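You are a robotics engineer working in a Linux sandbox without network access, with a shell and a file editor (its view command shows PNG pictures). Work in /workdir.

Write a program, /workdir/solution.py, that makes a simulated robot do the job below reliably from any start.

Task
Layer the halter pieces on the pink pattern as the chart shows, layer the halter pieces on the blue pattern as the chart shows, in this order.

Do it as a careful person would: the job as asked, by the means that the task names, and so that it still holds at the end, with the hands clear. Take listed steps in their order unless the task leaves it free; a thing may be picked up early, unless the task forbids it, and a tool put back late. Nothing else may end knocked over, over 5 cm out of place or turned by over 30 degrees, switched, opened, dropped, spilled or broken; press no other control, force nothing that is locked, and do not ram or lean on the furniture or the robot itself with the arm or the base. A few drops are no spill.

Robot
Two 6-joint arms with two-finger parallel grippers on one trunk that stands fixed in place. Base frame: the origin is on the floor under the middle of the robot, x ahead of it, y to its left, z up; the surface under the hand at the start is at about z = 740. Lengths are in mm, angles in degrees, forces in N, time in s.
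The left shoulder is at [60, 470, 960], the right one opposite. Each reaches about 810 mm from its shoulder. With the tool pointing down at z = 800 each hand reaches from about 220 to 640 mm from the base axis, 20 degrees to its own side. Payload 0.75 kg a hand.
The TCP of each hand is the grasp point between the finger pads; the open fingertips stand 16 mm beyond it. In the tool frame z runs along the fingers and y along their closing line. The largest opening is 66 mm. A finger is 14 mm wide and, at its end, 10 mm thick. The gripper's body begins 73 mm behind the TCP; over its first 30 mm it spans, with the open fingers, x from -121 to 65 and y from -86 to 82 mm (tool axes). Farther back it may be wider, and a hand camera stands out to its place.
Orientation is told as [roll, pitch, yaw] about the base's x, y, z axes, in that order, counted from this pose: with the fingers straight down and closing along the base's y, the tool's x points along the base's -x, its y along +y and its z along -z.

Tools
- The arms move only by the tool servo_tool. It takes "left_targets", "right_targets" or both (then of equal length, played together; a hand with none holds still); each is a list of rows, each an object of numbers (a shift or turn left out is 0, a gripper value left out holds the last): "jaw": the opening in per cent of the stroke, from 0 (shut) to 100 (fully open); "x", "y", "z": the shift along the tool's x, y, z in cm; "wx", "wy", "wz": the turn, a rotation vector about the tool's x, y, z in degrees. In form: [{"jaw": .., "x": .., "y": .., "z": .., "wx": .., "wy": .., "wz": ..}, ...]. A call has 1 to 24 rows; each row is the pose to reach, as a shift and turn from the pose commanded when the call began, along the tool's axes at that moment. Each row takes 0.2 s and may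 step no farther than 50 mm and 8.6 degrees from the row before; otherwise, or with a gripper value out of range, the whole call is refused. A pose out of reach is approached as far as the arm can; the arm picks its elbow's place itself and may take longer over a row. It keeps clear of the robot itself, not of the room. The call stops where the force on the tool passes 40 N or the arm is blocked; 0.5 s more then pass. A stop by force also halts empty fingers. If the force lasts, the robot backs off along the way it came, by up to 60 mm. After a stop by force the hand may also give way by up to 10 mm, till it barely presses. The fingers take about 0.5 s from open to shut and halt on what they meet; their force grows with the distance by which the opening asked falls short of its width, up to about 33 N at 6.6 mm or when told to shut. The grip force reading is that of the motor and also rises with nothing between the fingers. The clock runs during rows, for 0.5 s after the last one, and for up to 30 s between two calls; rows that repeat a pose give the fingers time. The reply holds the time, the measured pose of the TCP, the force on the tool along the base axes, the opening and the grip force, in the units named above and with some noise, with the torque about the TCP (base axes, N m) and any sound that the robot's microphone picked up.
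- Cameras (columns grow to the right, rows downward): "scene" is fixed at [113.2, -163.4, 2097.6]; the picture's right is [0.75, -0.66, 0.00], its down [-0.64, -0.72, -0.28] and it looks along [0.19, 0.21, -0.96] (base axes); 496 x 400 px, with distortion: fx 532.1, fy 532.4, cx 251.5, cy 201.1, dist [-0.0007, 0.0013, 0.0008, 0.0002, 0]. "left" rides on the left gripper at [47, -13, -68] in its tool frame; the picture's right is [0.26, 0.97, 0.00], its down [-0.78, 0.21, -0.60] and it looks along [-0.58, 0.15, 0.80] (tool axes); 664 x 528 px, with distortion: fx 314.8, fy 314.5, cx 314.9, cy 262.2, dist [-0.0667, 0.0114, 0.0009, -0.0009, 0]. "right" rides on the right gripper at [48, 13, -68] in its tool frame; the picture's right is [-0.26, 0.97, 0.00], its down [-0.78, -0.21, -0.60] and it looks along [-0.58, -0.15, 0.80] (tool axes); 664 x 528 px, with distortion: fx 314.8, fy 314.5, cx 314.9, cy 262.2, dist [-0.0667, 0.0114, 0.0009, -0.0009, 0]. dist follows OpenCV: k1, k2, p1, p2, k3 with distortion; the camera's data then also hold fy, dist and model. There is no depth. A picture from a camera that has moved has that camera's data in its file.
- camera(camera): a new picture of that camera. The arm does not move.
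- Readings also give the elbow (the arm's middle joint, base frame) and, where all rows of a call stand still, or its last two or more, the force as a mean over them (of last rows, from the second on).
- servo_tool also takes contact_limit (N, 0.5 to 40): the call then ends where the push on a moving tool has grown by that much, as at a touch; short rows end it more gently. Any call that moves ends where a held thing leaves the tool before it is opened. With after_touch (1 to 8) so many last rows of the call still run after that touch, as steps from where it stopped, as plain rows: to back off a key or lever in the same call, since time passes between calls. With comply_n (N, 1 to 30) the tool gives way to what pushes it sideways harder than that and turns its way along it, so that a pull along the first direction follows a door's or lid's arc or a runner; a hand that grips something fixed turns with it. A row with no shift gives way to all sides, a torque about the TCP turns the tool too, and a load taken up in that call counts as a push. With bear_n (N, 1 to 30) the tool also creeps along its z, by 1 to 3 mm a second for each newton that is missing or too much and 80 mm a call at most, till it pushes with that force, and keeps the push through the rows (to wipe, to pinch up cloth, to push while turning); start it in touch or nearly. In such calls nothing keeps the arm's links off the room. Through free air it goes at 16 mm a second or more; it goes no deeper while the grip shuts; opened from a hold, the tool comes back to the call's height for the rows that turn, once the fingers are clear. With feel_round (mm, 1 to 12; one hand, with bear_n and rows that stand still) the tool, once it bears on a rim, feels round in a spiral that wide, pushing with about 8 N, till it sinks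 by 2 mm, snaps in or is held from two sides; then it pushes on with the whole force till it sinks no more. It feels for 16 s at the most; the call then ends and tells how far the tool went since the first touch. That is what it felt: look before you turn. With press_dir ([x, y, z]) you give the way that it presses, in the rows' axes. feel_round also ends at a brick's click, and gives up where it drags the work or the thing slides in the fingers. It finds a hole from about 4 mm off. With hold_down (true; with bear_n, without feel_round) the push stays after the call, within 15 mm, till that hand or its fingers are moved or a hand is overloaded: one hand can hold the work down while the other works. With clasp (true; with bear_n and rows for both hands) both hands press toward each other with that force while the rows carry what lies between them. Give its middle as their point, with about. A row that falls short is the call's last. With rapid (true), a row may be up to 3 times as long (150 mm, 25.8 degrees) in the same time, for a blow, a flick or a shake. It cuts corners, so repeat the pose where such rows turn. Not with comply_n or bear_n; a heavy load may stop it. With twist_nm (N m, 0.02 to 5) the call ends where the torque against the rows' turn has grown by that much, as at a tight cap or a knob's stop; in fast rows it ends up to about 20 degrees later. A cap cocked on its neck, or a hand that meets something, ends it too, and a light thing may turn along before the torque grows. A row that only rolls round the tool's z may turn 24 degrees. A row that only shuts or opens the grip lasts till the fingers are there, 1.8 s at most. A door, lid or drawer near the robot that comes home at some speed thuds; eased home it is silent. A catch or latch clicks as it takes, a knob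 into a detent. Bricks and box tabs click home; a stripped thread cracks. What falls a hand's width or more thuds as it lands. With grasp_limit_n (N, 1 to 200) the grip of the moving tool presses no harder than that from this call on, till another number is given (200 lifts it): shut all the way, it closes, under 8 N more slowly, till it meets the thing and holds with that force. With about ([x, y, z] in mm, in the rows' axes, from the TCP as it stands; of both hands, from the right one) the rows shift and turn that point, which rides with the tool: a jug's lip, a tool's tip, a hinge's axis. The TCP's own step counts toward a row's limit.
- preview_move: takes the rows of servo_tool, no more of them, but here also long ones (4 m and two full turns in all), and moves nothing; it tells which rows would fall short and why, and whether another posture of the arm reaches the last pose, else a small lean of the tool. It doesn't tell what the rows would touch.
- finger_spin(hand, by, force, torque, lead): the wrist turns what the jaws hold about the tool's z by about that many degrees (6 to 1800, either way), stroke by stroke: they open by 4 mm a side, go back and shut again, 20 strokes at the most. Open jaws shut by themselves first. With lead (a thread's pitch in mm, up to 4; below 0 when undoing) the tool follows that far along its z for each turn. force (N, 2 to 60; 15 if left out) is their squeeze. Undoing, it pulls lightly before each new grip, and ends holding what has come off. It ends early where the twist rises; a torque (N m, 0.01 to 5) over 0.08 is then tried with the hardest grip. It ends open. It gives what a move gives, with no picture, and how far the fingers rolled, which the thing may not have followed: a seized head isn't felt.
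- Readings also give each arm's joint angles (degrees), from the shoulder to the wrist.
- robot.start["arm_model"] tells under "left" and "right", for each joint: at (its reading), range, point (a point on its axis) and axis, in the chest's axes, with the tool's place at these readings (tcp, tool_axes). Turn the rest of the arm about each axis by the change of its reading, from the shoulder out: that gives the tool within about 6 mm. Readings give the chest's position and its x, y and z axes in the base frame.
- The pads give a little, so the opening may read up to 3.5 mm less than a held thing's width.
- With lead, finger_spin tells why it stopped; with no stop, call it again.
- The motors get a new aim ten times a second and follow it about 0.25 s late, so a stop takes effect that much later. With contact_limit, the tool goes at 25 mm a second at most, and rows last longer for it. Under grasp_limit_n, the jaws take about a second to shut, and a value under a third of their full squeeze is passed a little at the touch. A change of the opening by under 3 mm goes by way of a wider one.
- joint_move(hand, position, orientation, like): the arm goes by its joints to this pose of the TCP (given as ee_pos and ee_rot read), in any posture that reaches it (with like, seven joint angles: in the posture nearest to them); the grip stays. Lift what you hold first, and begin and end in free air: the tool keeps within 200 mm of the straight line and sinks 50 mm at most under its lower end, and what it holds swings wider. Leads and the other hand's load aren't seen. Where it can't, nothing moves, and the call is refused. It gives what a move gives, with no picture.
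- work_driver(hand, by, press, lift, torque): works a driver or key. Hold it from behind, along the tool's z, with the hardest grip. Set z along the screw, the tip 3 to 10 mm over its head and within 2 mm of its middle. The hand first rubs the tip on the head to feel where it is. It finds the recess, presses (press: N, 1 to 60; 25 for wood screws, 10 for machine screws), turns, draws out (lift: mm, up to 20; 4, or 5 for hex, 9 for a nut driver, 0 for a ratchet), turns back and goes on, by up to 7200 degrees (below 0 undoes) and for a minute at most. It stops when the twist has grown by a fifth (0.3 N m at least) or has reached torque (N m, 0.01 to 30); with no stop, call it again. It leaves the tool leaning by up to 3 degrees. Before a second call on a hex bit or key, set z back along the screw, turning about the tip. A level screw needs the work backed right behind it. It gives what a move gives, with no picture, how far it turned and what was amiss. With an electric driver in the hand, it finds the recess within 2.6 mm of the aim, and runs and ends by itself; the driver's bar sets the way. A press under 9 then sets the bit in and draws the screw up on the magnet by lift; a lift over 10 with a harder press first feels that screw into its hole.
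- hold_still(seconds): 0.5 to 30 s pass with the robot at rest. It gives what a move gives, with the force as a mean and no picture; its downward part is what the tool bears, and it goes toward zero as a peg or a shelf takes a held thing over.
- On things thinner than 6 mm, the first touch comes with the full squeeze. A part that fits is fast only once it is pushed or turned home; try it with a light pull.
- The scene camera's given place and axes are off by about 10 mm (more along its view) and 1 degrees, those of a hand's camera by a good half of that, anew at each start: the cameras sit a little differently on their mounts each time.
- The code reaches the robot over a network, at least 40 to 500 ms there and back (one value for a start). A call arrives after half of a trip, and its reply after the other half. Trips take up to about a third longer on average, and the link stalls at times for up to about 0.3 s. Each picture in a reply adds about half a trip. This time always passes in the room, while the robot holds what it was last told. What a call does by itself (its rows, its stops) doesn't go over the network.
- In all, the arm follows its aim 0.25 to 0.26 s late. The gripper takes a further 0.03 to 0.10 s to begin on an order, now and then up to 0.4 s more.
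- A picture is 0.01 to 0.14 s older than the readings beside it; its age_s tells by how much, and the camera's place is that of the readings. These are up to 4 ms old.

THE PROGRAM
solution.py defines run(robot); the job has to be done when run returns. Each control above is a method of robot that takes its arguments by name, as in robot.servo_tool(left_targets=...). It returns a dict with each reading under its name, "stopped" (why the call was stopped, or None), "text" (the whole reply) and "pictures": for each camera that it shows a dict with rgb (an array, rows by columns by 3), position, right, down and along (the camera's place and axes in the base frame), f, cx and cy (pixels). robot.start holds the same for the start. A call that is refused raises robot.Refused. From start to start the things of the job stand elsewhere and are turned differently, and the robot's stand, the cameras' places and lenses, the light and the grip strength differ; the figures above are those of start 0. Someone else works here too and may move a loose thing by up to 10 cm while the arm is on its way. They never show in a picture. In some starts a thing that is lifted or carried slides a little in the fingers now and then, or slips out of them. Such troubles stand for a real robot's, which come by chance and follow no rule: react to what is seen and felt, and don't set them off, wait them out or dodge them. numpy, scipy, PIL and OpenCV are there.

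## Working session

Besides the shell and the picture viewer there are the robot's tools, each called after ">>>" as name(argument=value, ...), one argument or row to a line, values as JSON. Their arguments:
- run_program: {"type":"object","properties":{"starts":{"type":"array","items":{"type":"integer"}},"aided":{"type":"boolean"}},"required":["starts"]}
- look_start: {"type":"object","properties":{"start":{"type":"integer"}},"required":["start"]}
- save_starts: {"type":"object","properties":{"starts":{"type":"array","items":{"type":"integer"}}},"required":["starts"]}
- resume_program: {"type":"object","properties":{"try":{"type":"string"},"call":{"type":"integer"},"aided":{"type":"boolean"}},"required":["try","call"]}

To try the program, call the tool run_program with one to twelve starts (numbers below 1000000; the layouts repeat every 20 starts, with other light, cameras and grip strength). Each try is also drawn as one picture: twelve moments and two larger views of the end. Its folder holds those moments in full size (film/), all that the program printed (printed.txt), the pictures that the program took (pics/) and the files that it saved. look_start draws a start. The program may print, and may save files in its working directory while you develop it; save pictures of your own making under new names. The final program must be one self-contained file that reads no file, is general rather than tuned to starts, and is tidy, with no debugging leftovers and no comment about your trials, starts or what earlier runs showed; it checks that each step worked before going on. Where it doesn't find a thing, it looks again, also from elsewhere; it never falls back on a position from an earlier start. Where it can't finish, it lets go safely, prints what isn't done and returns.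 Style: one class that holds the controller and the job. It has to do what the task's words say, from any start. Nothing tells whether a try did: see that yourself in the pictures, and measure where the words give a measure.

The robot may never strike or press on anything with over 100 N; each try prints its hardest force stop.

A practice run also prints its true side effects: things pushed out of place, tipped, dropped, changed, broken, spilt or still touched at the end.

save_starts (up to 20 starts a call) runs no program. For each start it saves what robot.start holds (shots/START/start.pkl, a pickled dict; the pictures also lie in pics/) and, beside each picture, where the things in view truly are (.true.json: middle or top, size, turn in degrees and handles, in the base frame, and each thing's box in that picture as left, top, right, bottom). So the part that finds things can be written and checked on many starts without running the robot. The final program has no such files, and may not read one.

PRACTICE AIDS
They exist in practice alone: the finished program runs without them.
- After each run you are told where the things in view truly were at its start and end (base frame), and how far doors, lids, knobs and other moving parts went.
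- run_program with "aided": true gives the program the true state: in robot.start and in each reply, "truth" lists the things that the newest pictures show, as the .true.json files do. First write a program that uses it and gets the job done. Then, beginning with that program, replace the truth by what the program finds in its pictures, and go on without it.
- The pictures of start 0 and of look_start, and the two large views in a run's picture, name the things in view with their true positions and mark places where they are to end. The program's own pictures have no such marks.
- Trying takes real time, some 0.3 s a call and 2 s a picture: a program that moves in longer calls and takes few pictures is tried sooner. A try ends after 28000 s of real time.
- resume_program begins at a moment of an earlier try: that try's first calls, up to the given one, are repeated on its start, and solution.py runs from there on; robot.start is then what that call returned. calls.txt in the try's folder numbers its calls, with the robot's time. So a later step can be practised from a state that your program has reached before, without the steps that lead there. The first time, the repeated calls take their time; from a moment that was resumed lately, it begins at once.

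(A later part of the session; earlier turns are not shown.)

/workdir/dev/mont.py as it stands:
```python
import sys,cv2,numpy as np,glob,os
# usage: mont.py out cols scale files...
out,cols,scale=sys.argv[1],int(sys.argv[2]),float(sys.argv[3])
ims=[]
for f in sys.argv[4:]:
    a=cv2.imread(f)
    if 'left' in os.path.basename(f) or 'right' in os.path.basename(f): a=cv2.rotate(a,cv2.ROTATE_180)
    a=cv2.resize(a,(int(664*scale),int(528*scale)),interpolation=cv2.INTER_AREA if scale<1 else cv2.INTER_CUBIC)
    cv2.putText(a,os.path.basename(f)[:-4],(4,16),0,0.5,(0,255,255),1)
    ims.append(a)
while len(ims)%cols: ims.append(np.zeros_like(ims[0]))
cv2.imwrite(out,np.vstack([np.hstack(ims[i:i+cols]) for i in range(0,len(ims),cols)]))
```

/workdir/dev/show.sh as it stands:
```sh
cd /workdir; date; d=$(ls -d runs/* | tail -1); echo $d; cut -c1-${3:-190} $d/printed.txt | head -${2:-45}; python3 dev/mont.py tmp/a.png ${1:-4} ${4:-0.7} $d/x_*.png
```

```bash
bash /workdir/dev/show.sh 5 48 190 0.6
```

```text
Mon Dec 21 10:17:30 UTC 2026
runs/006_start2
cal        t=2.2 l tip [372.2 353.2 898.3] miss [ 0.2  0.2 -1.7] F [2.8, -1.6, 6.6] open 65.9 0.0  [0.05, 0.23, -1.51, 0.69, -0.41, 0.37]
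tips 0.8369565217391305 [-1.1 -0.5  2.8]
cal True [-0.4  0.6 -0.4]
cal True [ 0.6  0.6 -0.6]
cal        t=13.4 r tip [ 371.2 -105.3  899.8] miss [-0.8  1.7 -0.2] F [12.8, 15.0, -0.3] open 66.0 0.0  [-0.32, 0.08, -1.61, 0.87, -0.28, 0.71]
tips 0.8478260869565217 [ 2.  -1.6 -4.5]
cal True [-0.8  0.5 -0.3]
cal True [-0.6  0.  -0.1]
obs        t=26.4 r tip [322.4  34.4 831.9] miss [0.4 1.4 1.9] F [-5.3, -5.3, 5.8] open 66.0 0.1  [-0.23, 0.2, -1.56, 0.98, -0.48, 0.46]
pattern [312.4 290.5  -0. ] -0.012963520566845068 74
===== gold
piece [312.3 464. ] 180.0195792621023 105 102
above      t=36.0 l tip [254.  461.1 757.5] miss [ 0.6 -2.8  0.5] F [4.9, -0.5, 6.8] open 20.4 0.1  [-0.4, 0.04, -0.68, 0.92, -0.39, 0.28]
settled    t=40.0 l tip [254.6 463.6 757.3] miss [ 1.3 -0.3  0.3] F [3.7, -2.5, 7.8] open 20.4 0.0  [-0.37, -0.25, -0.52, 0.95, -0.33, 0.27]
pressed    t=41.3 l tip [253.  464.8 749.9] miss [-0.4  0.9  2.9] F [-3.2, 2.5, 33.3] open 20.4 0.0  [-0.37, -0.25, -0.52, 0.95, -0.33, 0.27]
pinched    t=44.9 l tip [255.5 464.5 749.8] miss [2.1 0.5 2.8] F [-5.4, 2.5, 28.7] open 0.0 25.0  [-0.37, -0.25, -0.52, 0.95, -0.33, 0.27]
   T goldpinched gold piece [325.0, 466.0, 750.0] [[253.0, 450.0, 750.0], [371.0, 394.0, 750.0], [370.0, 539.0, 750.0], [253.0, 482.0, 750.0]] 751.0
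hung       t=46.3 l tip [260.6 464.5 762.8] miss [0. 0. 0.] F [4.7, 0.1, 9.0] open 0.0 25.2 stopped in row 4 (left hand): the held thing left the tool; the commanded pose is now the measured
over       t=49.5 l tip [237.8 298.1 909.2] miss [ 0.4  7.6 -5.8] F [-6.6, 10.4, -4.2] open 0.0 25.9  [-0.33, -0.15, -0.79, 0.68, -1.01, 0.0]
   T goldhang gold piece [325.0, 466.0, 750.0] [[345.0, 400.0, 750.0], [375.0, 400.0, 750.0], [370.0, 539.0, 750.0], [234.0, 466.0, 750.0]] 750.0
half       t=53.6 l tip [295.1 292.2 835.1] miss [-2.3  1.7 -2.9] F [-10.0, 6.3, 2.8] open 0.0 25.0  [-0.34, -0.15, -0.96, 0.26, -1.2, -0.07]
   T goldhalf gold piece [325.0, 466.0, 750.0] [[345.0, 400.0, 750.0], [375.0, 400.0, 750.0], [370.0, 539.0, 750.0], [234.0, 466.0, 750.0]] 750.0
down       t=61.4 l tip [362.  290.8 758.7] miss [ 0.6  0.4 -0.3] F [11.3, -8.8, -6.6] open 0.0 26.0  [-0.28, -0.1, -2.1, -0.49, -0.9, 0.01]
   T golddown gold piece [325.0, 466.0, 750.0] [[345.0, 400.0, 750.0], [375.0, 400.0, 750.0], [370.0, 539.0, 750.0], [234.0, 466.0, 750.0]] 750.0
opened     t=64.4 l tip [361.2 291.9 758.6] miss [-0.2  1.5 -0.4] F [9.5, -6.8, -6.8] open 30.5 0.0  [-0.12, -0.0, -2.02, -0.46, -1.01, -0.27]
   T golddone gold piece [325.0, 466.0, 750.0] [[345.0, 400.0, 750.0], [375.0, 400.0, 750.0], [370.0, 539.0, 750.0], [234.0, 466.0, 750.0]] 750.0
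===== mesh
piece [489.  290.9] 0.012137054779135036 71 66
above      t=73.0 l tip [548.3 290.3 757.5] miss [ 0.3 -0.7  0.5] F [3.4, -1.5, 4.9] open 20.2 0.1  [-0.14, 0.17, -1.48, -0.13, -2.01, -0.56]
settled    t=76.9 l tip [547.1 290.8 755.2] miss [-0.9 -0.2 -1.8] F [16.7, -7.3, -4.5] open 20.2 0.0  [-0.2, 0.1, -2.46, -0.53, -1.31, -0.08]
pressed    t=78.3 l tip [547.5 290.8 750.8] miss [-0.4 -0.2  3.8] F [-6.9, 2.8, 10.0] open 20.3 0.1  [-0.2, 0.1, -2.46, -0.53, -1.31, -0.08]
pinched    t=81.1 l tip [548.5 290.6 750.9] miss [ 0.5 -0.3  3.9] F [-7.7, 3.0, 8.6] open 0.1 23.9  [-0.2, 0.1, -2.46, -0.53, -1.31, -0.08]
   T meshpinched mesh piece [474.0, 293.0, 750.0] [[429.0, 220.0, 750.0], [547.0, 275.0, 750.0], [547.0, 311.0, 750.0], [428.0, 365.0, 750.0]] 750.0
hung       t=85.3 l tip [439.1 292.  916.4] miss [1.1 1.1 1.4] F [-0.7, 1.2, -9.6] open 0.1 23.5  [-0.12, 0.31, -2.19, -0.42, -1.42, -0.12]
over       t=88.3 l tip [236.5 290.1 919.3] miss [-0.9 -0.4  4.3] F [9.9, -8.7, 0.1] open 0.1 24.1  [-0.17, 0.19, -0.86, 0.11, -1.54, -0.44]
   T meshhang mesh piece [471.0, 294.0, 750.0] [[426.0, 220.0, 750.0], [563.0, 294.0, 750.0], [452.0, 360.0, 750.0], [422.0, 360.0, 750.0]] 750.0
half       t=92.4 l tip [299.9 288.9 842. ] miss [ 2.5 -1.5  2. ] F [-9.8, 7.4, 1.9] open 0.1 23.3  [-0.1, 0.22, -0.81, 0.25, -1.2, -0.3]
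   T meshhalf mesh piece [471.0, 294.0, 750.0] [[426.0, 220.0, 750.0], [563.0, 294.0, 750.0], [452.0, 360.0, 750.0], [422.0, 360.0, 750.0]] 750.0
down       t=100.2 l tip [362.1 289.2 760.9] miss [ 0.7 -1.2 -0.1] F [12.2, -6.6, -7.4] open 0.1 23.3  [-0.23, 0.09, -2.02, -0.45, -0.84, -0.14]
   T meshdown mesh piece [471.0, 294.0, 750.0] [[426.0, 220.0, 750.0], [563.0, 294.0, 750.0], [452.0, 360.0, 750.0], [422.0, 360.0, 750.0]] 750.0
opened     t=102.3 l tip [361.6 289.1 761. ] miss [ 0.2 -1.4 -0. ] F [11.2, -6.7, -8.3] open 30.0 0.0  [-0.26, 0.02, -2.09, -0.48, -0.79, -0.01]
   T meshdone mesh piece [471.0, 294.0, 750.0] [[426.0, 220.0, 750.0], [563.0, 294.0, 750.0], [452.0, 360.0, 750.0], [422.0, 360.0, 750.0]] 750.0
===== lining
piece [312.3 117.2] 0.10832485934417246 56 56
above      t=110.7 l tip [372.9 114.4 760.8] miss [ 1.6 -2.9  3.7] F [-1.6, 0.6, 8.7] open 20.1 0.1  [-0.27, -0.06, -1.25, 0.3, -1.44, -0.25]
settled    t=114.8 l tip [370.7 118.  757.5] miss [-0.6  0.7  0.5] F [0.0, -0.3, 12.3] open 20.1 0.0  [-0.28, -0.09, -1.02, 0.86, -1.42, -0.19]
pressed    t=116.2 l tip [372.6 115.7 751. ] miss [ 1.3 -1.6  4. ] F [0.5, 0.7, 16.3] open 20.1 0.3  [-0.28, -0.09, -1.02, 0.86, -1.42, -0.19]
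pinched    t=123.2 l tip [372.1 115.5 750.8] miss [ 0.8 -1.8  3.8] F [-2.9, 3.3, 18.7] open 0.0 25.7  [-0.28, -0.09, -1.02, 0.86, -1.42, -0.19]
```

View /workdir/tmp/a.png

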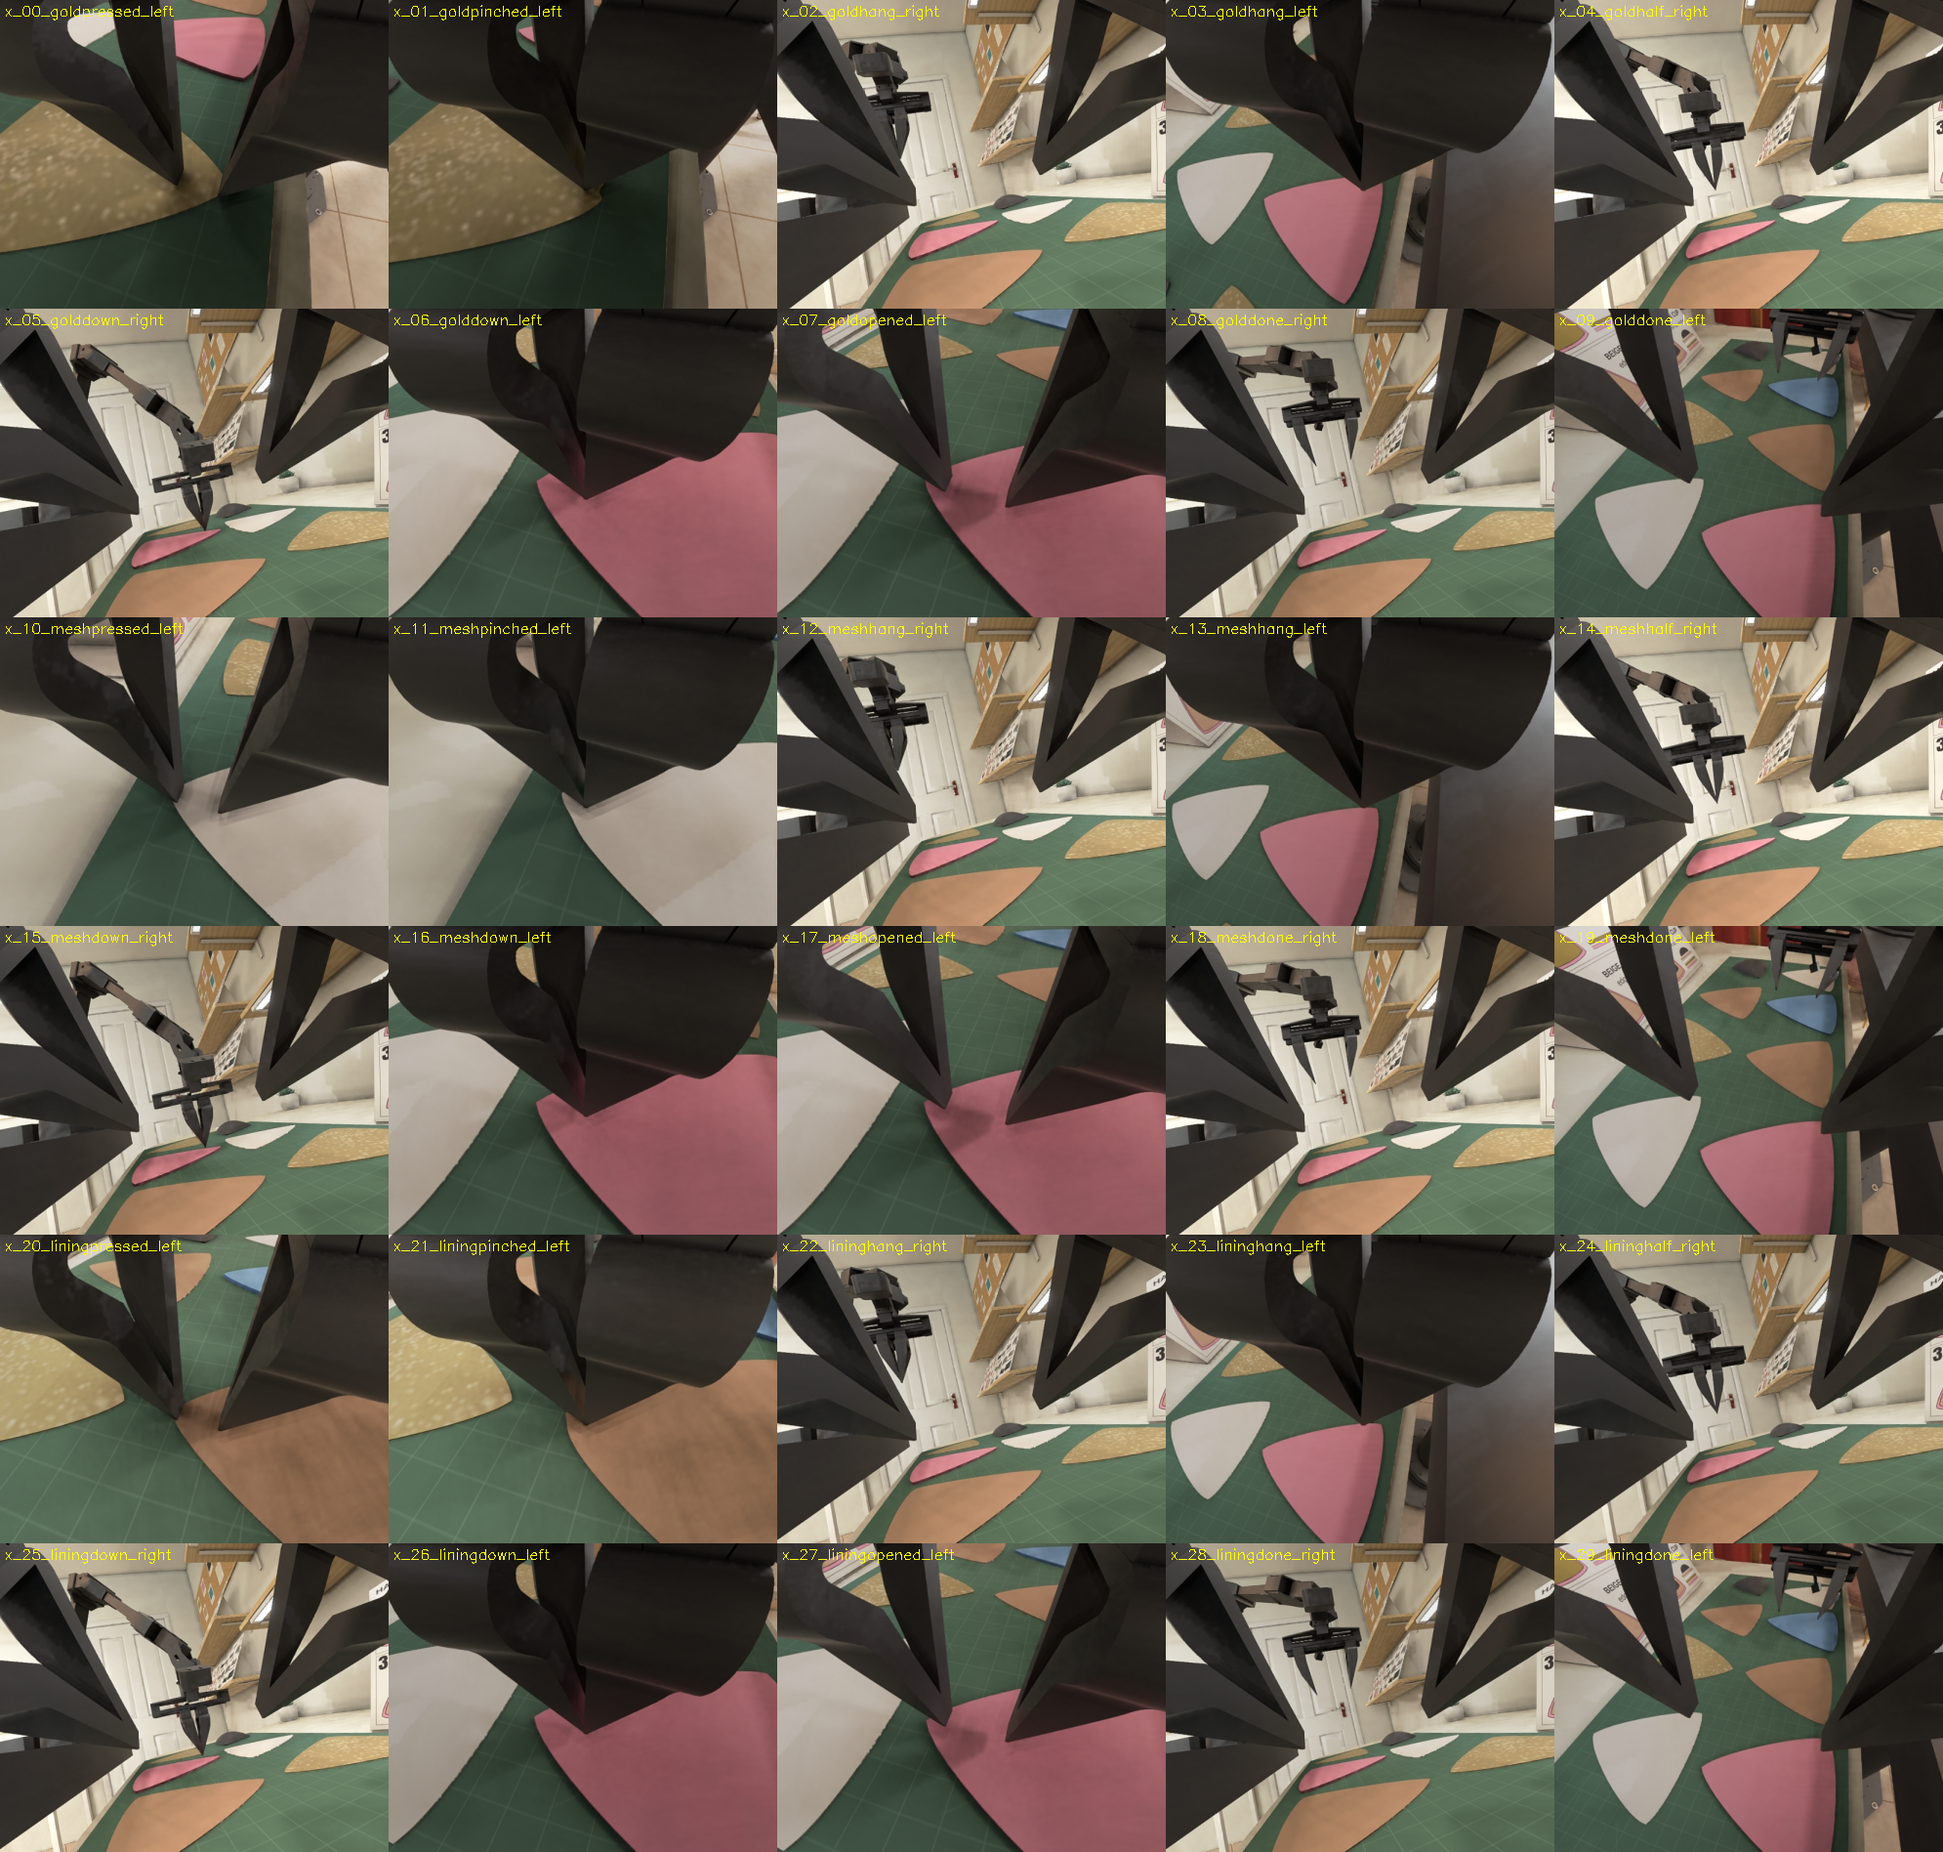

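```bash
cd /workdir && ls . dev runs && cat dev/core.py
```

```text
.:
dev
pics
runs
shots
solution.py
start0
tmp

dev:
core.py
e1.py
e2.py
e3.py
kin0.py
lib0.py
mont.py
show.sh
vis0.py
xlib.py

runs:
002_start2
003_start2
004_start16
005_start2
006_start2
"""Layers the halter pieces on the pink pattern and then on the blue one.

Lengths are in mm and angles in radians. A hand's pose is the middle between its fingertips with the tool's
axes. Places are told in the frame of the cutting mat's grid, which lies close to the robot's base frame.
"""
from types import SimpleNamespace

import cv2
import numpy as np
from scipy import ndimage
from scipy.spatial.transform import Rotation

HANDS = ("left", "right")
JOINTS = [0, 1, 3, 4, 5, 6]
UP = np.array([0.0, 0.0, 1.0])
DOWNWARD = np.diag([-1.0, 1.0, -1.0])
STROKE = 66.0
TIP = np.array([3.8, 0.0, 16.0])
FRICTION = np.radians([[-0.15, -1.4, -0.4, -0.17, -0.35, -0.25], [0.15, 0.95, 0.4, 0.17, 0.35, 0.25]])

# Silhouette of a fingertip, from the middle of its end: pairs of points along three edges.
FINGER_EDGES = np.array([[[3.5, 0, 0], [-3.5, 0, 0]], [[-5.4, 0.1, -1.2], [-15.4, 2.8, -30]],
                         [[11.2, 14.4, -30], [5.2, 2.4, -1.2]]])

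MAT_Z = 749.0
GRID = np.array([19.95, 20.0])

# Half of a cloth piece's outline, from the apex round to the middle of the base.
HALF_OUTLINE = np.array([[75, 0], [71.6, 5], [66.4, 10], [53.4, 20], [38.3, 30], [21.1, 40], [2.2, 50],
                         [-19.3, 60], [-31.7, 65], [-46.3, 70], [-54.6, 72], [-63, 73], [-64.8, 70],
                         [-67.1, 65], [-68.7, 60], [-70.8, 50], [-72.3, 40], [-74.1, 20], [-74.8, 0]])
OUTLINE = np.vstack([HALF_OUTLINE, HALF_OUTLINE[-2:0:-1] * [1, -1]])
CORNERS = np.array([[75.0, 0.0], [-63.0, 73.0], [-63.0, -73.0]])
WEIGHT_CENTRE = np.array([-17.0, 0.0])
PATTERN_SCALE = 1.067


def rotation(vector):
    return Rotation.from_rotvec(vector).as_matrix()


def rotvec(matrix):
    return Rotation.from_matrix(matrix).as_rotvec()


def unit(v):
    return v / np.linalg.norm(v, axis=-1, keepdims=True)


def wrap(value, period=2 * np.pi):
    return (value + period / 2) % period - period / 2


def turned(points, angle):
    c, s = np.cos(angle), np.sin(angle)
    return np.asarray(points) @ np.array([[c, s], [-s, c]])


def placed(points, pose):
    return turned(points, pose[2]) + pose[:2]


def raised(points, z):
    points = np.asarray(points, float)
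    return np.concatenate([points, np.broadcast_to(z, points.shape[:-1])[..., None]], -1)


def tool_axes(yaw, tilt=0.0):
    """Fingers down, turned about the vertical, then tilted about their closing line."""
    return rotation(UP * yaw) @ rotation([0, tilt, 0]) @ DOWNWARD


def camera_axes(picture):
    u, _, v = np.linalg.svd(np.column_stack([picture["right"], picture["down"], picture["along"]]))
    return u @ v


def project(picture, place, axes, points):
    """Pixels of points; those outside the lens's field fall far off the picture."""
    local = (points - place) @ axes
    depth = np.maximum(local[..., 2], 1e-3)
    x, y = local[..., 0] / depth, local[..., 1] / depth
    k1, k2, p1, p2, k3 = picture.get("dist", np.zeros(5))
    r2 = np.minimum(x * x + y * y, 4.0)
    radial = 1 + r2 * (k1 + r2 * (k2 + r2 * k3))
    u = picture["f"] * (x * radial + 2 * p1 * x * y + p2 * (r2 + 2 * x * x)) + picture["cx"]
    v = picture.get("fy", picture["f"]) * (y * radial + p1 * (r2 + 2 * y * y) + 2 * p2 * x * y) + picture["cy"]
    return np.where((r2 < 4.0)[..., None], np.stack([u, v], -1), -1e3)


def rays(picture, pixels):
    lens = np.array([[picture["f"], 0, picture["cx"]], [0, picture.get("fy", picture["f"]), picture["cy"]], [0, 0, 1]])
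    flat = cv2.undistortPointsIter(np.asarray(pixels, float).reshape(-1, 1, 2), lens,
                                   np.asarray(picture.get("dist", np.zeros(5)), float), None, None, (3, 20, 1e-9))
    return raised(flat.reshape(-1, 2), 1.0)


def sample(image, pixels):
    flat = pixels.reshape(pixels.shape[0], -1, 2).astype(np.float32)
    values = cv2.remap(image, flat[..., 0], flat[..., 1], cv2.INTER_LINEAR)
    return values.reshape(pixels.shape[:-1] + image.shape[2:])


def rim(outline, count):
    """Evenly spaced points on a closed outline, with their outward normals."""
    closed = np.vstack([outline, outline[:1]])
    run = np.r_[0, np.cumsum(np.linalg.norm(np.diff(closed, axis=0), axis=1))]
    at = (np.arange(count) + 0.5) * run[-1] / count
    side = np.searchsorted(run, at) - 1
    along = unit(closed[side + 1] - closed[side])
    return closed[side] + along * (at - run[side])[:, None], np.column_stack([along[:, 1], -along[:, 0]])


class GiveUp(Exception):
    """A step cannot be done."""


class HalterJob:
    def __init__(self, robot):
        self.robot = robot
        self.state = robot.start
        self.arms = {hand: self.describe_arm(hand) for hand in HANDS}
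        self.grid_origin = None

    # ---------------------------------------------------------------- kinematics

    def describe_arm(self, hand):
        model, chest = self.state["arm_model"][hand], np.array(self.state["chest position"])
        picture = self.state["pictures"][hand]
        tcp, axes = self.read_pose(hand)
        u, _, v = np.linalg.svd(np.array(model["tool_axes"]).T)
        arm = SimpleNamespace(
            name=hand, home=np.radians(model["at"])[JOINTS], limits=np.radians(model["range"])[JOINTS],
            points=np.array(model["point"])[JOINTS] + chest, pivots=unit(np.array(model["axis"])[JOINTS]),
            tcp=np.array(model["tcp"]) + chest, axes=u @ v, side=1.0 if hand == "left" else -1.0,
            mount=axes.T @ (picture["position"] - tcp), mount_axes=axes.T @ camera_axes(picture),
            errors=np.zeros(24), expected=np.zeros(24), sightings=[], tip=TIP.copy(),
            band=FRICTION.copy(), slide=np.full(6, 0.5),
            command=(tcp, axes), jaw=STROKE)
        arm.q = arm.aim = arm.home
        return arm

    def read_pose(self, hand):
        turn = Rotation.from_euler("xyz", self.state[hand + "_ee_rot"], degrees=True).as_matrix()
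        return np.array(self.state[hand + "_ee_pos"], float), turn @ DOWNWARD

    @staticmethod
    def chain(arm, q):
        """The TCP, the tool's axes, and the joints' axes and places, as the robot itself reckons them."""
        axes, shift, pivots, points = np.eye(3), np.zeros(3), np.empty((6, 3)), np.empty((6, 3))
        for i, turn in enumerate(rotation(arm.pivots * (q - arm.home)[:, None])):
            pivots[i], points[i] = axes @ arm.pivots[i], axes @ arm.points[i] + shift
            axes = axes @ turn
            shift = points[i] - axes @ arm.points[i]
        return axes @ arm.tcp + shift, axes @ arm.axes, pivots, points

    def true_chain(self, arm, q):
        """The same with the arm's errors: joint offsets, sag, and the turn and shift of its foot."""
        tcp, _, pivots, points = self.chain(arm, q)
        load = np.cross(pivots, tcp - points)[:, 2] / 400
        tcp, axes, pivots, points = self.chain(arm, q + arm.errors[:6] + arm.errors[6:12] * load)
        turn, foot = rotation(arm.errors[12:15]), arm.points[1]
        shift = foot + arm.errors[15:18] - turn @ foot
        return turn @ tcp + shift, turn @ axes, pivots @ turn.T, points @ turn.T + shift, load

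    def tip_pose(self, arm, q=None):
        tcp, axes = self.true_chain(arm, arm.q if q is None else q)[:2]
        return tcp + axes @ (arm.tip + arm.errors[21:] - arm.expected[21:]), axes

    def camera_pose(self, arm, q):
        tcp, axes = self.true_chain(arm, q)[:2]
        return tcp + axes @ (arm.mount + arm.errors[21:]), axes @ rotation(arm.errors[18:21]) @ arm.mount_axes

    def solve(self, arm, place, axes, seed, as_read=False):
        """Joint readings for a pose of the fingertips, or of the TCP as read; and how far they miss it."""
        q = seed.copy()
        for _ in range(40):
            at, now, pivots, points = (self.chain if as_read else self.true_chain)(arm, q)[:4]
            if not as_read:
                at = at + now @ (arm.tip + arm.errors[21:] - arm.expected[21:])
            miss = np.r_[place - at, 200 * rotvec(axes @ now.T)]
            if np.linalg.norm(miss) < 0.02:
                break
            jacobian = np.vstack([np.cross(pivots, at - points).T, 200 * pivots.T])
            step = np.linalg.solve(jacobian.T @ jacobian + 9 * np.eye(6), jacobian.T @ miss)
            q = np.clip(q + step / max(1, np.abs(step).max() / 0.4), *arm.limits.T)
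        return q, np.linalg.norm(miss)

    # ---------------------------------------------------------------- motion

    def note(self, reply):
        self.state = reply
        for arm in self.arms.values():
            seed = np.radians(reply[arm.name + "_joint angles"])[JOINTS]
            arm.q = self.solve(arm, *self.read_pose(arm.name), seed, as_read=True)[0]

    def send(self, arm, poses, **options):
        """Plays (TCP, axes, opening) rows as the robot reckons them; returns why it stopped, if it did."""
        rows, (tcp, axes) = [], arm.command
        for place, turn, jaw in poses:
            spin = rotvec(axes.T @ turn)
            parts = int(max(np.linalg.norm(place - tcp) / 48, np.linalg.norm(spin) / np.radians(8.3))) + 1
            rows += [(tcp + (place - tcp) * k / parts, axes @ rotation(spin * k / parts), jaw)
                     for k in range(1, parts + 1)]
            tcp, axes = place, turn
        for first in range(0, len(rows), 24):
            tcp, axes = arm.command
            targets = []
            for place, turn, jaw in rows[first:first + 24]:
                values = np.r_[axes.T @ (place - tcp) / 10, np.degrees(rotvec(axes.T @ turn)), 100 * jaw / STROKE]
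                targets.append(dict(zip(("x", "y", "z", "wx", "wy", "wz", "jaw"), values.tolist())))
            self.note(self.robot.servo_tool(**{arm.name + "_targets": targets}, **options))
            arm.command, arm.jaw = (place, turn), jaw
            if self.state["stopped"]:
                arm.command, arm.aim, arm.slide = self.read_pose(arm.name), arm.q, np.full(6, 0.5)
                return self.state["stopped"]
        return None

    def led(self, arm):
        """The pose to command: each joint's aim is led by its friction, toward the way it last moved."""
        return self.chain(arm, arm.aim + arm.band[0] + arm.slide * (arm.band[1] - arm.band[0]))[:2]

    @staticmethod
    def learn_friction(arm):
        short = arm.aim - arm.q
        share = np.where(arm.slide == 1, [[0.4], [1]], np.where(arm.slide == 0, [[1], [0.4]], 0.4))
        band = np.clip(arm.band + share * short, -0.07, 0.07)
        width = np.clip(band[1] - band[0], 0.4 * np.ptp(FRICTION, axis=0), 3 * np.ptp(FRICTION, axis=0))
        held = band[0] + arm.slide * (band[1] - band[0])
        arm.band = np.array([held - arm.slide * width, held + (1 - arm.slide) * width])

    def follow(self, arm, poses, jaw=None, rest=1, touching=False, **options):
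        """Runs the fingertips through poses, a row each."""
        jaws = np.broadcast_to(arm.jaw if jaw is None else jaw, len(poses))
        rows = []
        for (place, axes), opening in zip(poses, jaws):
            q, miss = self.solve(arm, place, axes, arm.aim)
            if miss > 3:
                raise GiveUp(f"the {arm.name} hand cannot reach {np.round(place)}")
            arm.slide = np.clip(arm.slide + 3 * (q - arm.aim) / (arm.band[1] - arm.band[0]), 0, 1)
            arm.aim = q
            rows.append((*self.led(arm), opening))
        stopped = self.send(arm, rows + rows[-1:] * rest, **options)
        if rest and not touching and not stopped:
            self.learn_friction(arm)
        return stopped

    @staticmethod
    def line(start, end, step=35.0, turn=0.12):
        spin = rotvec(start[1].T @ end[1])
        count = int(max(np.linalg.norm(end[0] - start[0]) / step, np.linalg.norm(spin) / turn)) + 1
        return [(start[0] + (end[0] - start[0]) * k / count, start[1] @ rotation(spin * k / count))
                for k in range(1, count + 1)]

    def aimed(self, arm):
        return self.tip_pose(arm, arm.aim)

    def move(self, arm, place, axes=None, step=35.0, **options):
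        start = self.aimed(arm)
        end = np.asarray(place, float), start[1] if axes is None else axes
        return self.follow(arm, self.line(start, end, step), **options)

    def settle(self, arm, within=0.8, tries=4):
        """Urges on each joint that friction holds short of its aim."""
        for _ in range(tries):
            if np.linalg.norm(self.tip_pose(arm)[0] - self.aimed(arm)[0]) < within:
                break
            short = arm.aim - arm.q
            arm.slide = np.where(np.abs(short) > np.radians(0.07), short > 0, arm.slide).astype(float)
            self.send(arm, [(*self.led(arm), arm.jaw)] * 2)
            self.learn_friction(arm)

    def posture(self, arm, place, axes):
        """A first guess of the joints, elbow up, for a pose."""
        reach = (np.asarray(place) - 215 * axes[:, 2] - arm.points[1])[:2]
        bearing = np.arctan2(reach[1], reach[0])
        yaw = np.arctan2(-axes[0, 1], axes[1, 1])
        sense = arm.pivots[0, 2]
        return np.array([sense * bearing, 0.5, 1.5, 0.0, 1.1, wrap(yaw - bearing) * -sense])

    # ---------------------------------------------------------------- calibration

    def look(self, arm):
        """A picture from a hand at rest, with the camera's true pose; the mat's grid refines the arm's errors."""
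        picture = self.robot.camera(camera=arm.name)["pictures"][arm.name]
        axes = camera_axes(picture) @ arm.mount_axes.T
        q = self.solve(arm, picture["position"] - axes @ arm.mount, axes, arm.q, as_read=True)[0]
        arm.q = q
        return self.register(arm, picture, q)

    def register(self, arm, picture, q):
        place, axes = self.camera_pose(arm, q)
        found = self.fit_grid(picture, place, axes, sure=len(arm.sightings) >= 3)
        if found is not None:
            axes, height, node = found
            if self.grid_origin is None:
                self.grid_origin = place[:2] + node
            place = np.r_[place[:2] + wrap(self.grid_origin - place[:2] - node, GRID), MAT_Z + height]
            arm.sightings.append((q, place, axes))
            self.calibrate(arm)
        return SimpleNamespace(picture=picture, place=place, axes=axes, arm=arm, on_grid=found is not None,
                               image=cv2.GaussianBlur(picture["rgb"].astype(np.float32), (0, 0), 0.7))

    def calibrate(self, arm):
        spread = np.r_[np.radians([0.6, 0.5, 0.5, 3, 3, 3]), np.radians([0.4] * 6), np.radians([0.3] * 3), [6, 6, 3],
                       np.radians([0.4] * 3), [1.5] * 3]
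        scale = np.r_[[1 / 0.3] * 3, [1 / np.radians(0.06)] * 3]
        for _ in range(3):
            normal, pull = np.diag(spread ** -2.0), (arm.expected - arm.errors) / spread ** 2
            for q, place, axes in arm.sightings[:6] + arm.sightings[6:][-24:]:
                _, tool, pivots, points, load = self.true_chain(arm, q)
                at, now = self.camera_pose(arm, q)
                joints = np.vstack([np.cross(pivots, at - points).T, pivots.T])
                foot = np.vstack([np.cross(np.eye(3), at - points[1]).T, np.eye(3)])
                zero = np.zeros((3, 3))
                jacobian = np.hstack([joints, joints * load, foot, np.eye(6, 3), np.block([[zero, tool], [tool, zero]])])
                jacobian *= scale[:, None]
                miss = np.r_[place - at, rotvec(axes @ now.T)] * scale
                weight = 1 / np.sqrt(1 + miss @ miss / 50)
                normal += weight * jacobian.T @ jacobian
                pull += weight * jacobian.T @ miss
            arm.errors = arm.errors + np.linalg.solve(normal, pull)

    @staticmethod
    def mat_mask(rgb):
        red, green, blue = cv2.split(cv2.GaussianBlur(rgb.astype(np.float32), (0, 0), 1.5) + 4)
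        return (green > 1.12 * red) & (green > 0.97 * blue) & (green > 35)

    def grid_lines(self, rgb):
        """Pixels on thin bright lines of the mat, with the lines' directions and strengths."""
        mat = cv2.erode(self.mat_mask(rgb).astype(np.uint8), np.ones((7, 7), np.uint8)) > 0
        light = cv2.GaussianBlur(np.log(rgb.astype(np.float32).sum(2) + 30), (0, 0), 1.2)
        gx, gy = cv2.Sobel(light, -1, 1, 0) / 8, cv2.Sobel(light, -1, 0, 1) / 8
        xx, yy, xy = (cv2.Sobel(light, -1, *order) / 4 for order in ((2, 0), (0, 2), (1, 1)))
        a, b = (yy - xx) / 2, -xy
        strength = np.hypot(a, b) - (xx + yy) / 2
        across = np.arctan2(b, a) / 2
        offset = (gx * np.cos(across) + gy * np.sin(across)) / np.maximum(strength, 1e-6)
        ridge = mat & (xx + yy < 0) & (strength > 0.002)
        mean_a, mean_b, total = (cv2.GaussianBlur(v * strength * ridge, (0, 0), 2.5) for v in (a, b, np.hypot(a, b)))
        straight = np.hypot(mean_a, mean_b) / (total + 1e-12)
        v, u = np.nonzero(ridge & (np.abs(offset) < 0.6) & (straight > 0.7))
        best = np.argsort(-(strength * straight)[v, u])[:5000]
        v, u = v[best], u[best]
        pixels = np.column_stack([u + offset[v, u] * np.cos(across[v, u]), v + offset[v, u] * np.sin(across[v, u])])
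        angle = np.arctan2(mean_b[v, u], mean_a[v, u]) / 2
        return pixels, np.column_stack([-np.sin(angle), np.cos(angle)]), strength[v, u]

    def fit_grid(self, picture, place, axes, sure):
        """The camera's axes, its height and the way to a grid node under it, or None without a clear grid."""
        pixels, along, strength = self.grid_lines(picture["rgb"])
        if len(pixels) < 400:
            return None
        sight = unit(rays(picture, pixels))
        planes = unit(np.cross(sight, rays(picture, pixels + along)))
        near = (sight @ axes[2]) < -0.45
        if near.sum() < 400:
            return None
        sight, planes = sight[near], planes[near]
        trust = np.minimum(strength[near] / np.percentile(strength[near], 70), 1)
        each = np.arange(len(sight))

        # Each line's plane of sight holds one of the grid's two directions.
        askew = np.abs((planes @ axes.T)[:, :2]) / np.sqrt(np.maximum(1 - (sight @ axes.T)[:, :2] ** 2, 0.05))
        across = 1 - askew.argmin(1)
        trust = trust * (askew.min(1) < (0.15 if sure else 0.25))

        # Under the right turn and height the lines fall evenly spaced; their phase gives the node.
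        span, few = np.radians([0] if sure else np.arange(-7.5, 8, 1.25)), np.nonzero(trust)[0][::1 if sure else 5]
        heights = place[2] - MAT_Z + np.arange(-6, 7) * (0.5 if sure else 2.0)
        members, best = np.eye(2, dtype=np.float32)[across[few]] * trust[few, None].astype(np.float32), -1
        for turn in rotation(np.stack(np.meshgrid(span, span, span), -1).reshape(-1, 3)) @ axes:
            seen = sight[few] @ turn.T
            slope = seen[np.arange(len(few)), across[few]] / -seen[:, 2] / GRID[across[few]]
            phase = np.outer(2 * np.pi * heights, slope).astype(np.float32)
            sums = np.cos(phase) @ members + 1j * (np.sin(phase) @ members)
            score = np.abs(sums).sum(1)
            if score.max() > best:
                best, axes, height = score.max(), turn, heights[score.argmax()]
                node = np.angle(sums[score.argmax()]) / (2 * np.pi) * GRID

        for width in (4, 3, 2, 1.5, 1, 0.8, 0.8, 0.8):
            seen = sight @ axes.T
            hit = seen * (height / -seen[:, 2:])
            slant = np.eye(3)[across] + np.outer(hit[each, across] / height, UP)
            pixel = np.linalg.norm((slant @ axes)[:, :2], axis=1) * (hit @ axes[:, 2]) / picture["f"]
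            miss = wrap(hit[each, across] - node[across], GRID[across]) / pixel
            jacobian = np.column_stack([np.cross(hit, slant), slant[:, 2], -np.eye(2)[across]]) / pixel[:, None]
            weight = trust / (1 + (miss / width) ** 2) ** 2
            normal = jacobian.T * weight @ jacobian + 1e-3 * np.eye(6)
            step = -np.linalg.solve(normal, jacobian.T * weight @ miss)
            axes, height, node = rotation(step[:3]) @ axes, height + step[3], node + step[4:]
        doubt = np.sqrt(np.diag(np.linalg.inv(normal)))
        if trust[np.abs(miss) < 1].sum() < 0.6 * trust.sum() or doubt[3:].max() > 0.7:
            return None
        return axes, height, node

    def find_fingertips(self, arm, picture, opening):
        """Fits the fingertips' silhouettes, which tells how the camera sits on its mount; returns the fit's share."""
        steps = [np.linspace(0, 1, n)[:, None] for n in (6, 20, 20)]
        half = np.vstack([a + (b - a) * t for (a, b), t in zip(FINGER_EDGES, steps)]) + [0, opening / 2, 0]
        runs = np.vstack([np.tile(unit(b - a), (len(t), 1)) for (a, b), t in zip(FINGER_EDGES, steps)])
        points, runs = np.vstack([half, half * [1, -1, 1]]) + TIP, np.vstack([runs, runs * [-1, 1, -1]])

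        def seen(shift, where=points):
            return project(picture, arm.mount + shift, arm.mount_axes, where)

        def outward(shift):
            along = unit(seen(shift, points + runs) - seen(shift))
            return np.column_stack([-along[:, 1], along[:, 0]])

        light = cv2.GaussianBlur(picture["rgb"].max(2).astype(np.float32), (0, 0), 0.9)
        shifts = np.stack(np.meshgrid(*[np.arange(-20, 21, 1.33)] * 3), -1).reshape(-1, 1, 3)
        pixels, normals, level = seen(shifts), outward(np.zeros(3)), np.log(light + 15)
        contrast = sample(level, pixels + 3.5 * normals) - sample(level, pixels - 3.5 * normals)
        shift = shifts[np.argmax(np.clip(contrast, -0.4, 0.4).mean(1)), 0]
        for span in (5, 3, 2, 2):
            pixels, normals, t = seen(shift), outward(shift), np.arange(-span, span, 0.1)
            probe = pixels[:, None] + t[:, None] * normals[:, None]
            rise = sample(light, probe + 0.7 * normals[:, None]) - sample(light, probe - 0.7 * normals[:, None])
            miss = t[rise.argmax(1)]
            weight = np.clip(rise.max(1) / 10, 0, 1) / (1 + (2 * miss / span) ** 2) ** 2
            jacobian = np.column_stack([((seen(shift + d) - pixels) * normals).sum(1) for d in np.eye(3)])
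            shift = shift + np.linalg.solve(jacobian.T * weight @ jacobian + np.eye(3), jacobian.T * weight @ miss)
        arm.errors[21:] = arm.expected[21:] = shift
        return np.mean((np.abs(miss) < 1.2) & (rise.max(1) > 2))

    # ---------------------------------------------------------------- outlines

    def fit_outline(self, view, outline, pose, z, spans=(10, 5, 2.5, 1.5, 1.5)):
        """Draws an outline onto the colour edges near it; returns its pose, and each rim point's miss or NaN."""
        points, normals = rim(outline, 120)
        pose, size = np.array(pose, float), np.array(view.image.shape[1::-1])
        for span in spans:
            at, out, t = placed(points, pose), turned(normals, pose[2]), np.arange(-span - 1, span + 1.01, 0.25)
            pixels = project(view.picture, view.place, view.axes, raised(at[:, None] + t[:, None] * out[:, None], z))
            colours = sample(view.image, pixels)
            visible = ((pixels > 2) & (pixels < size - 3)).all((1, 2)) & (colours.max(2).min(1) > 45)
            change = np.linalg.norm(colours[:, 8:] - colours[:, :-8], axis=2)
            miss = t[4:-4][change.argmax(1)]
            weight = visible * np.clip(change.max(1) / 20, 0, 1) / (1 + (2 * miss / span) ** 2) ** 2
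            lever = at - pose[:2]
            jacobian = np.column_stack([out, lever[:, 0] * out[:, 1] - lever[:, 1] * out[:, 0]])
            pose += np.linalg.solve(jacobian.T * weight @ jacobian + np.diag([0.1, 0.1, 300]), jacobian.T * weight @ miss)
        return pose, np.where(visible, miss, np.nan)
```

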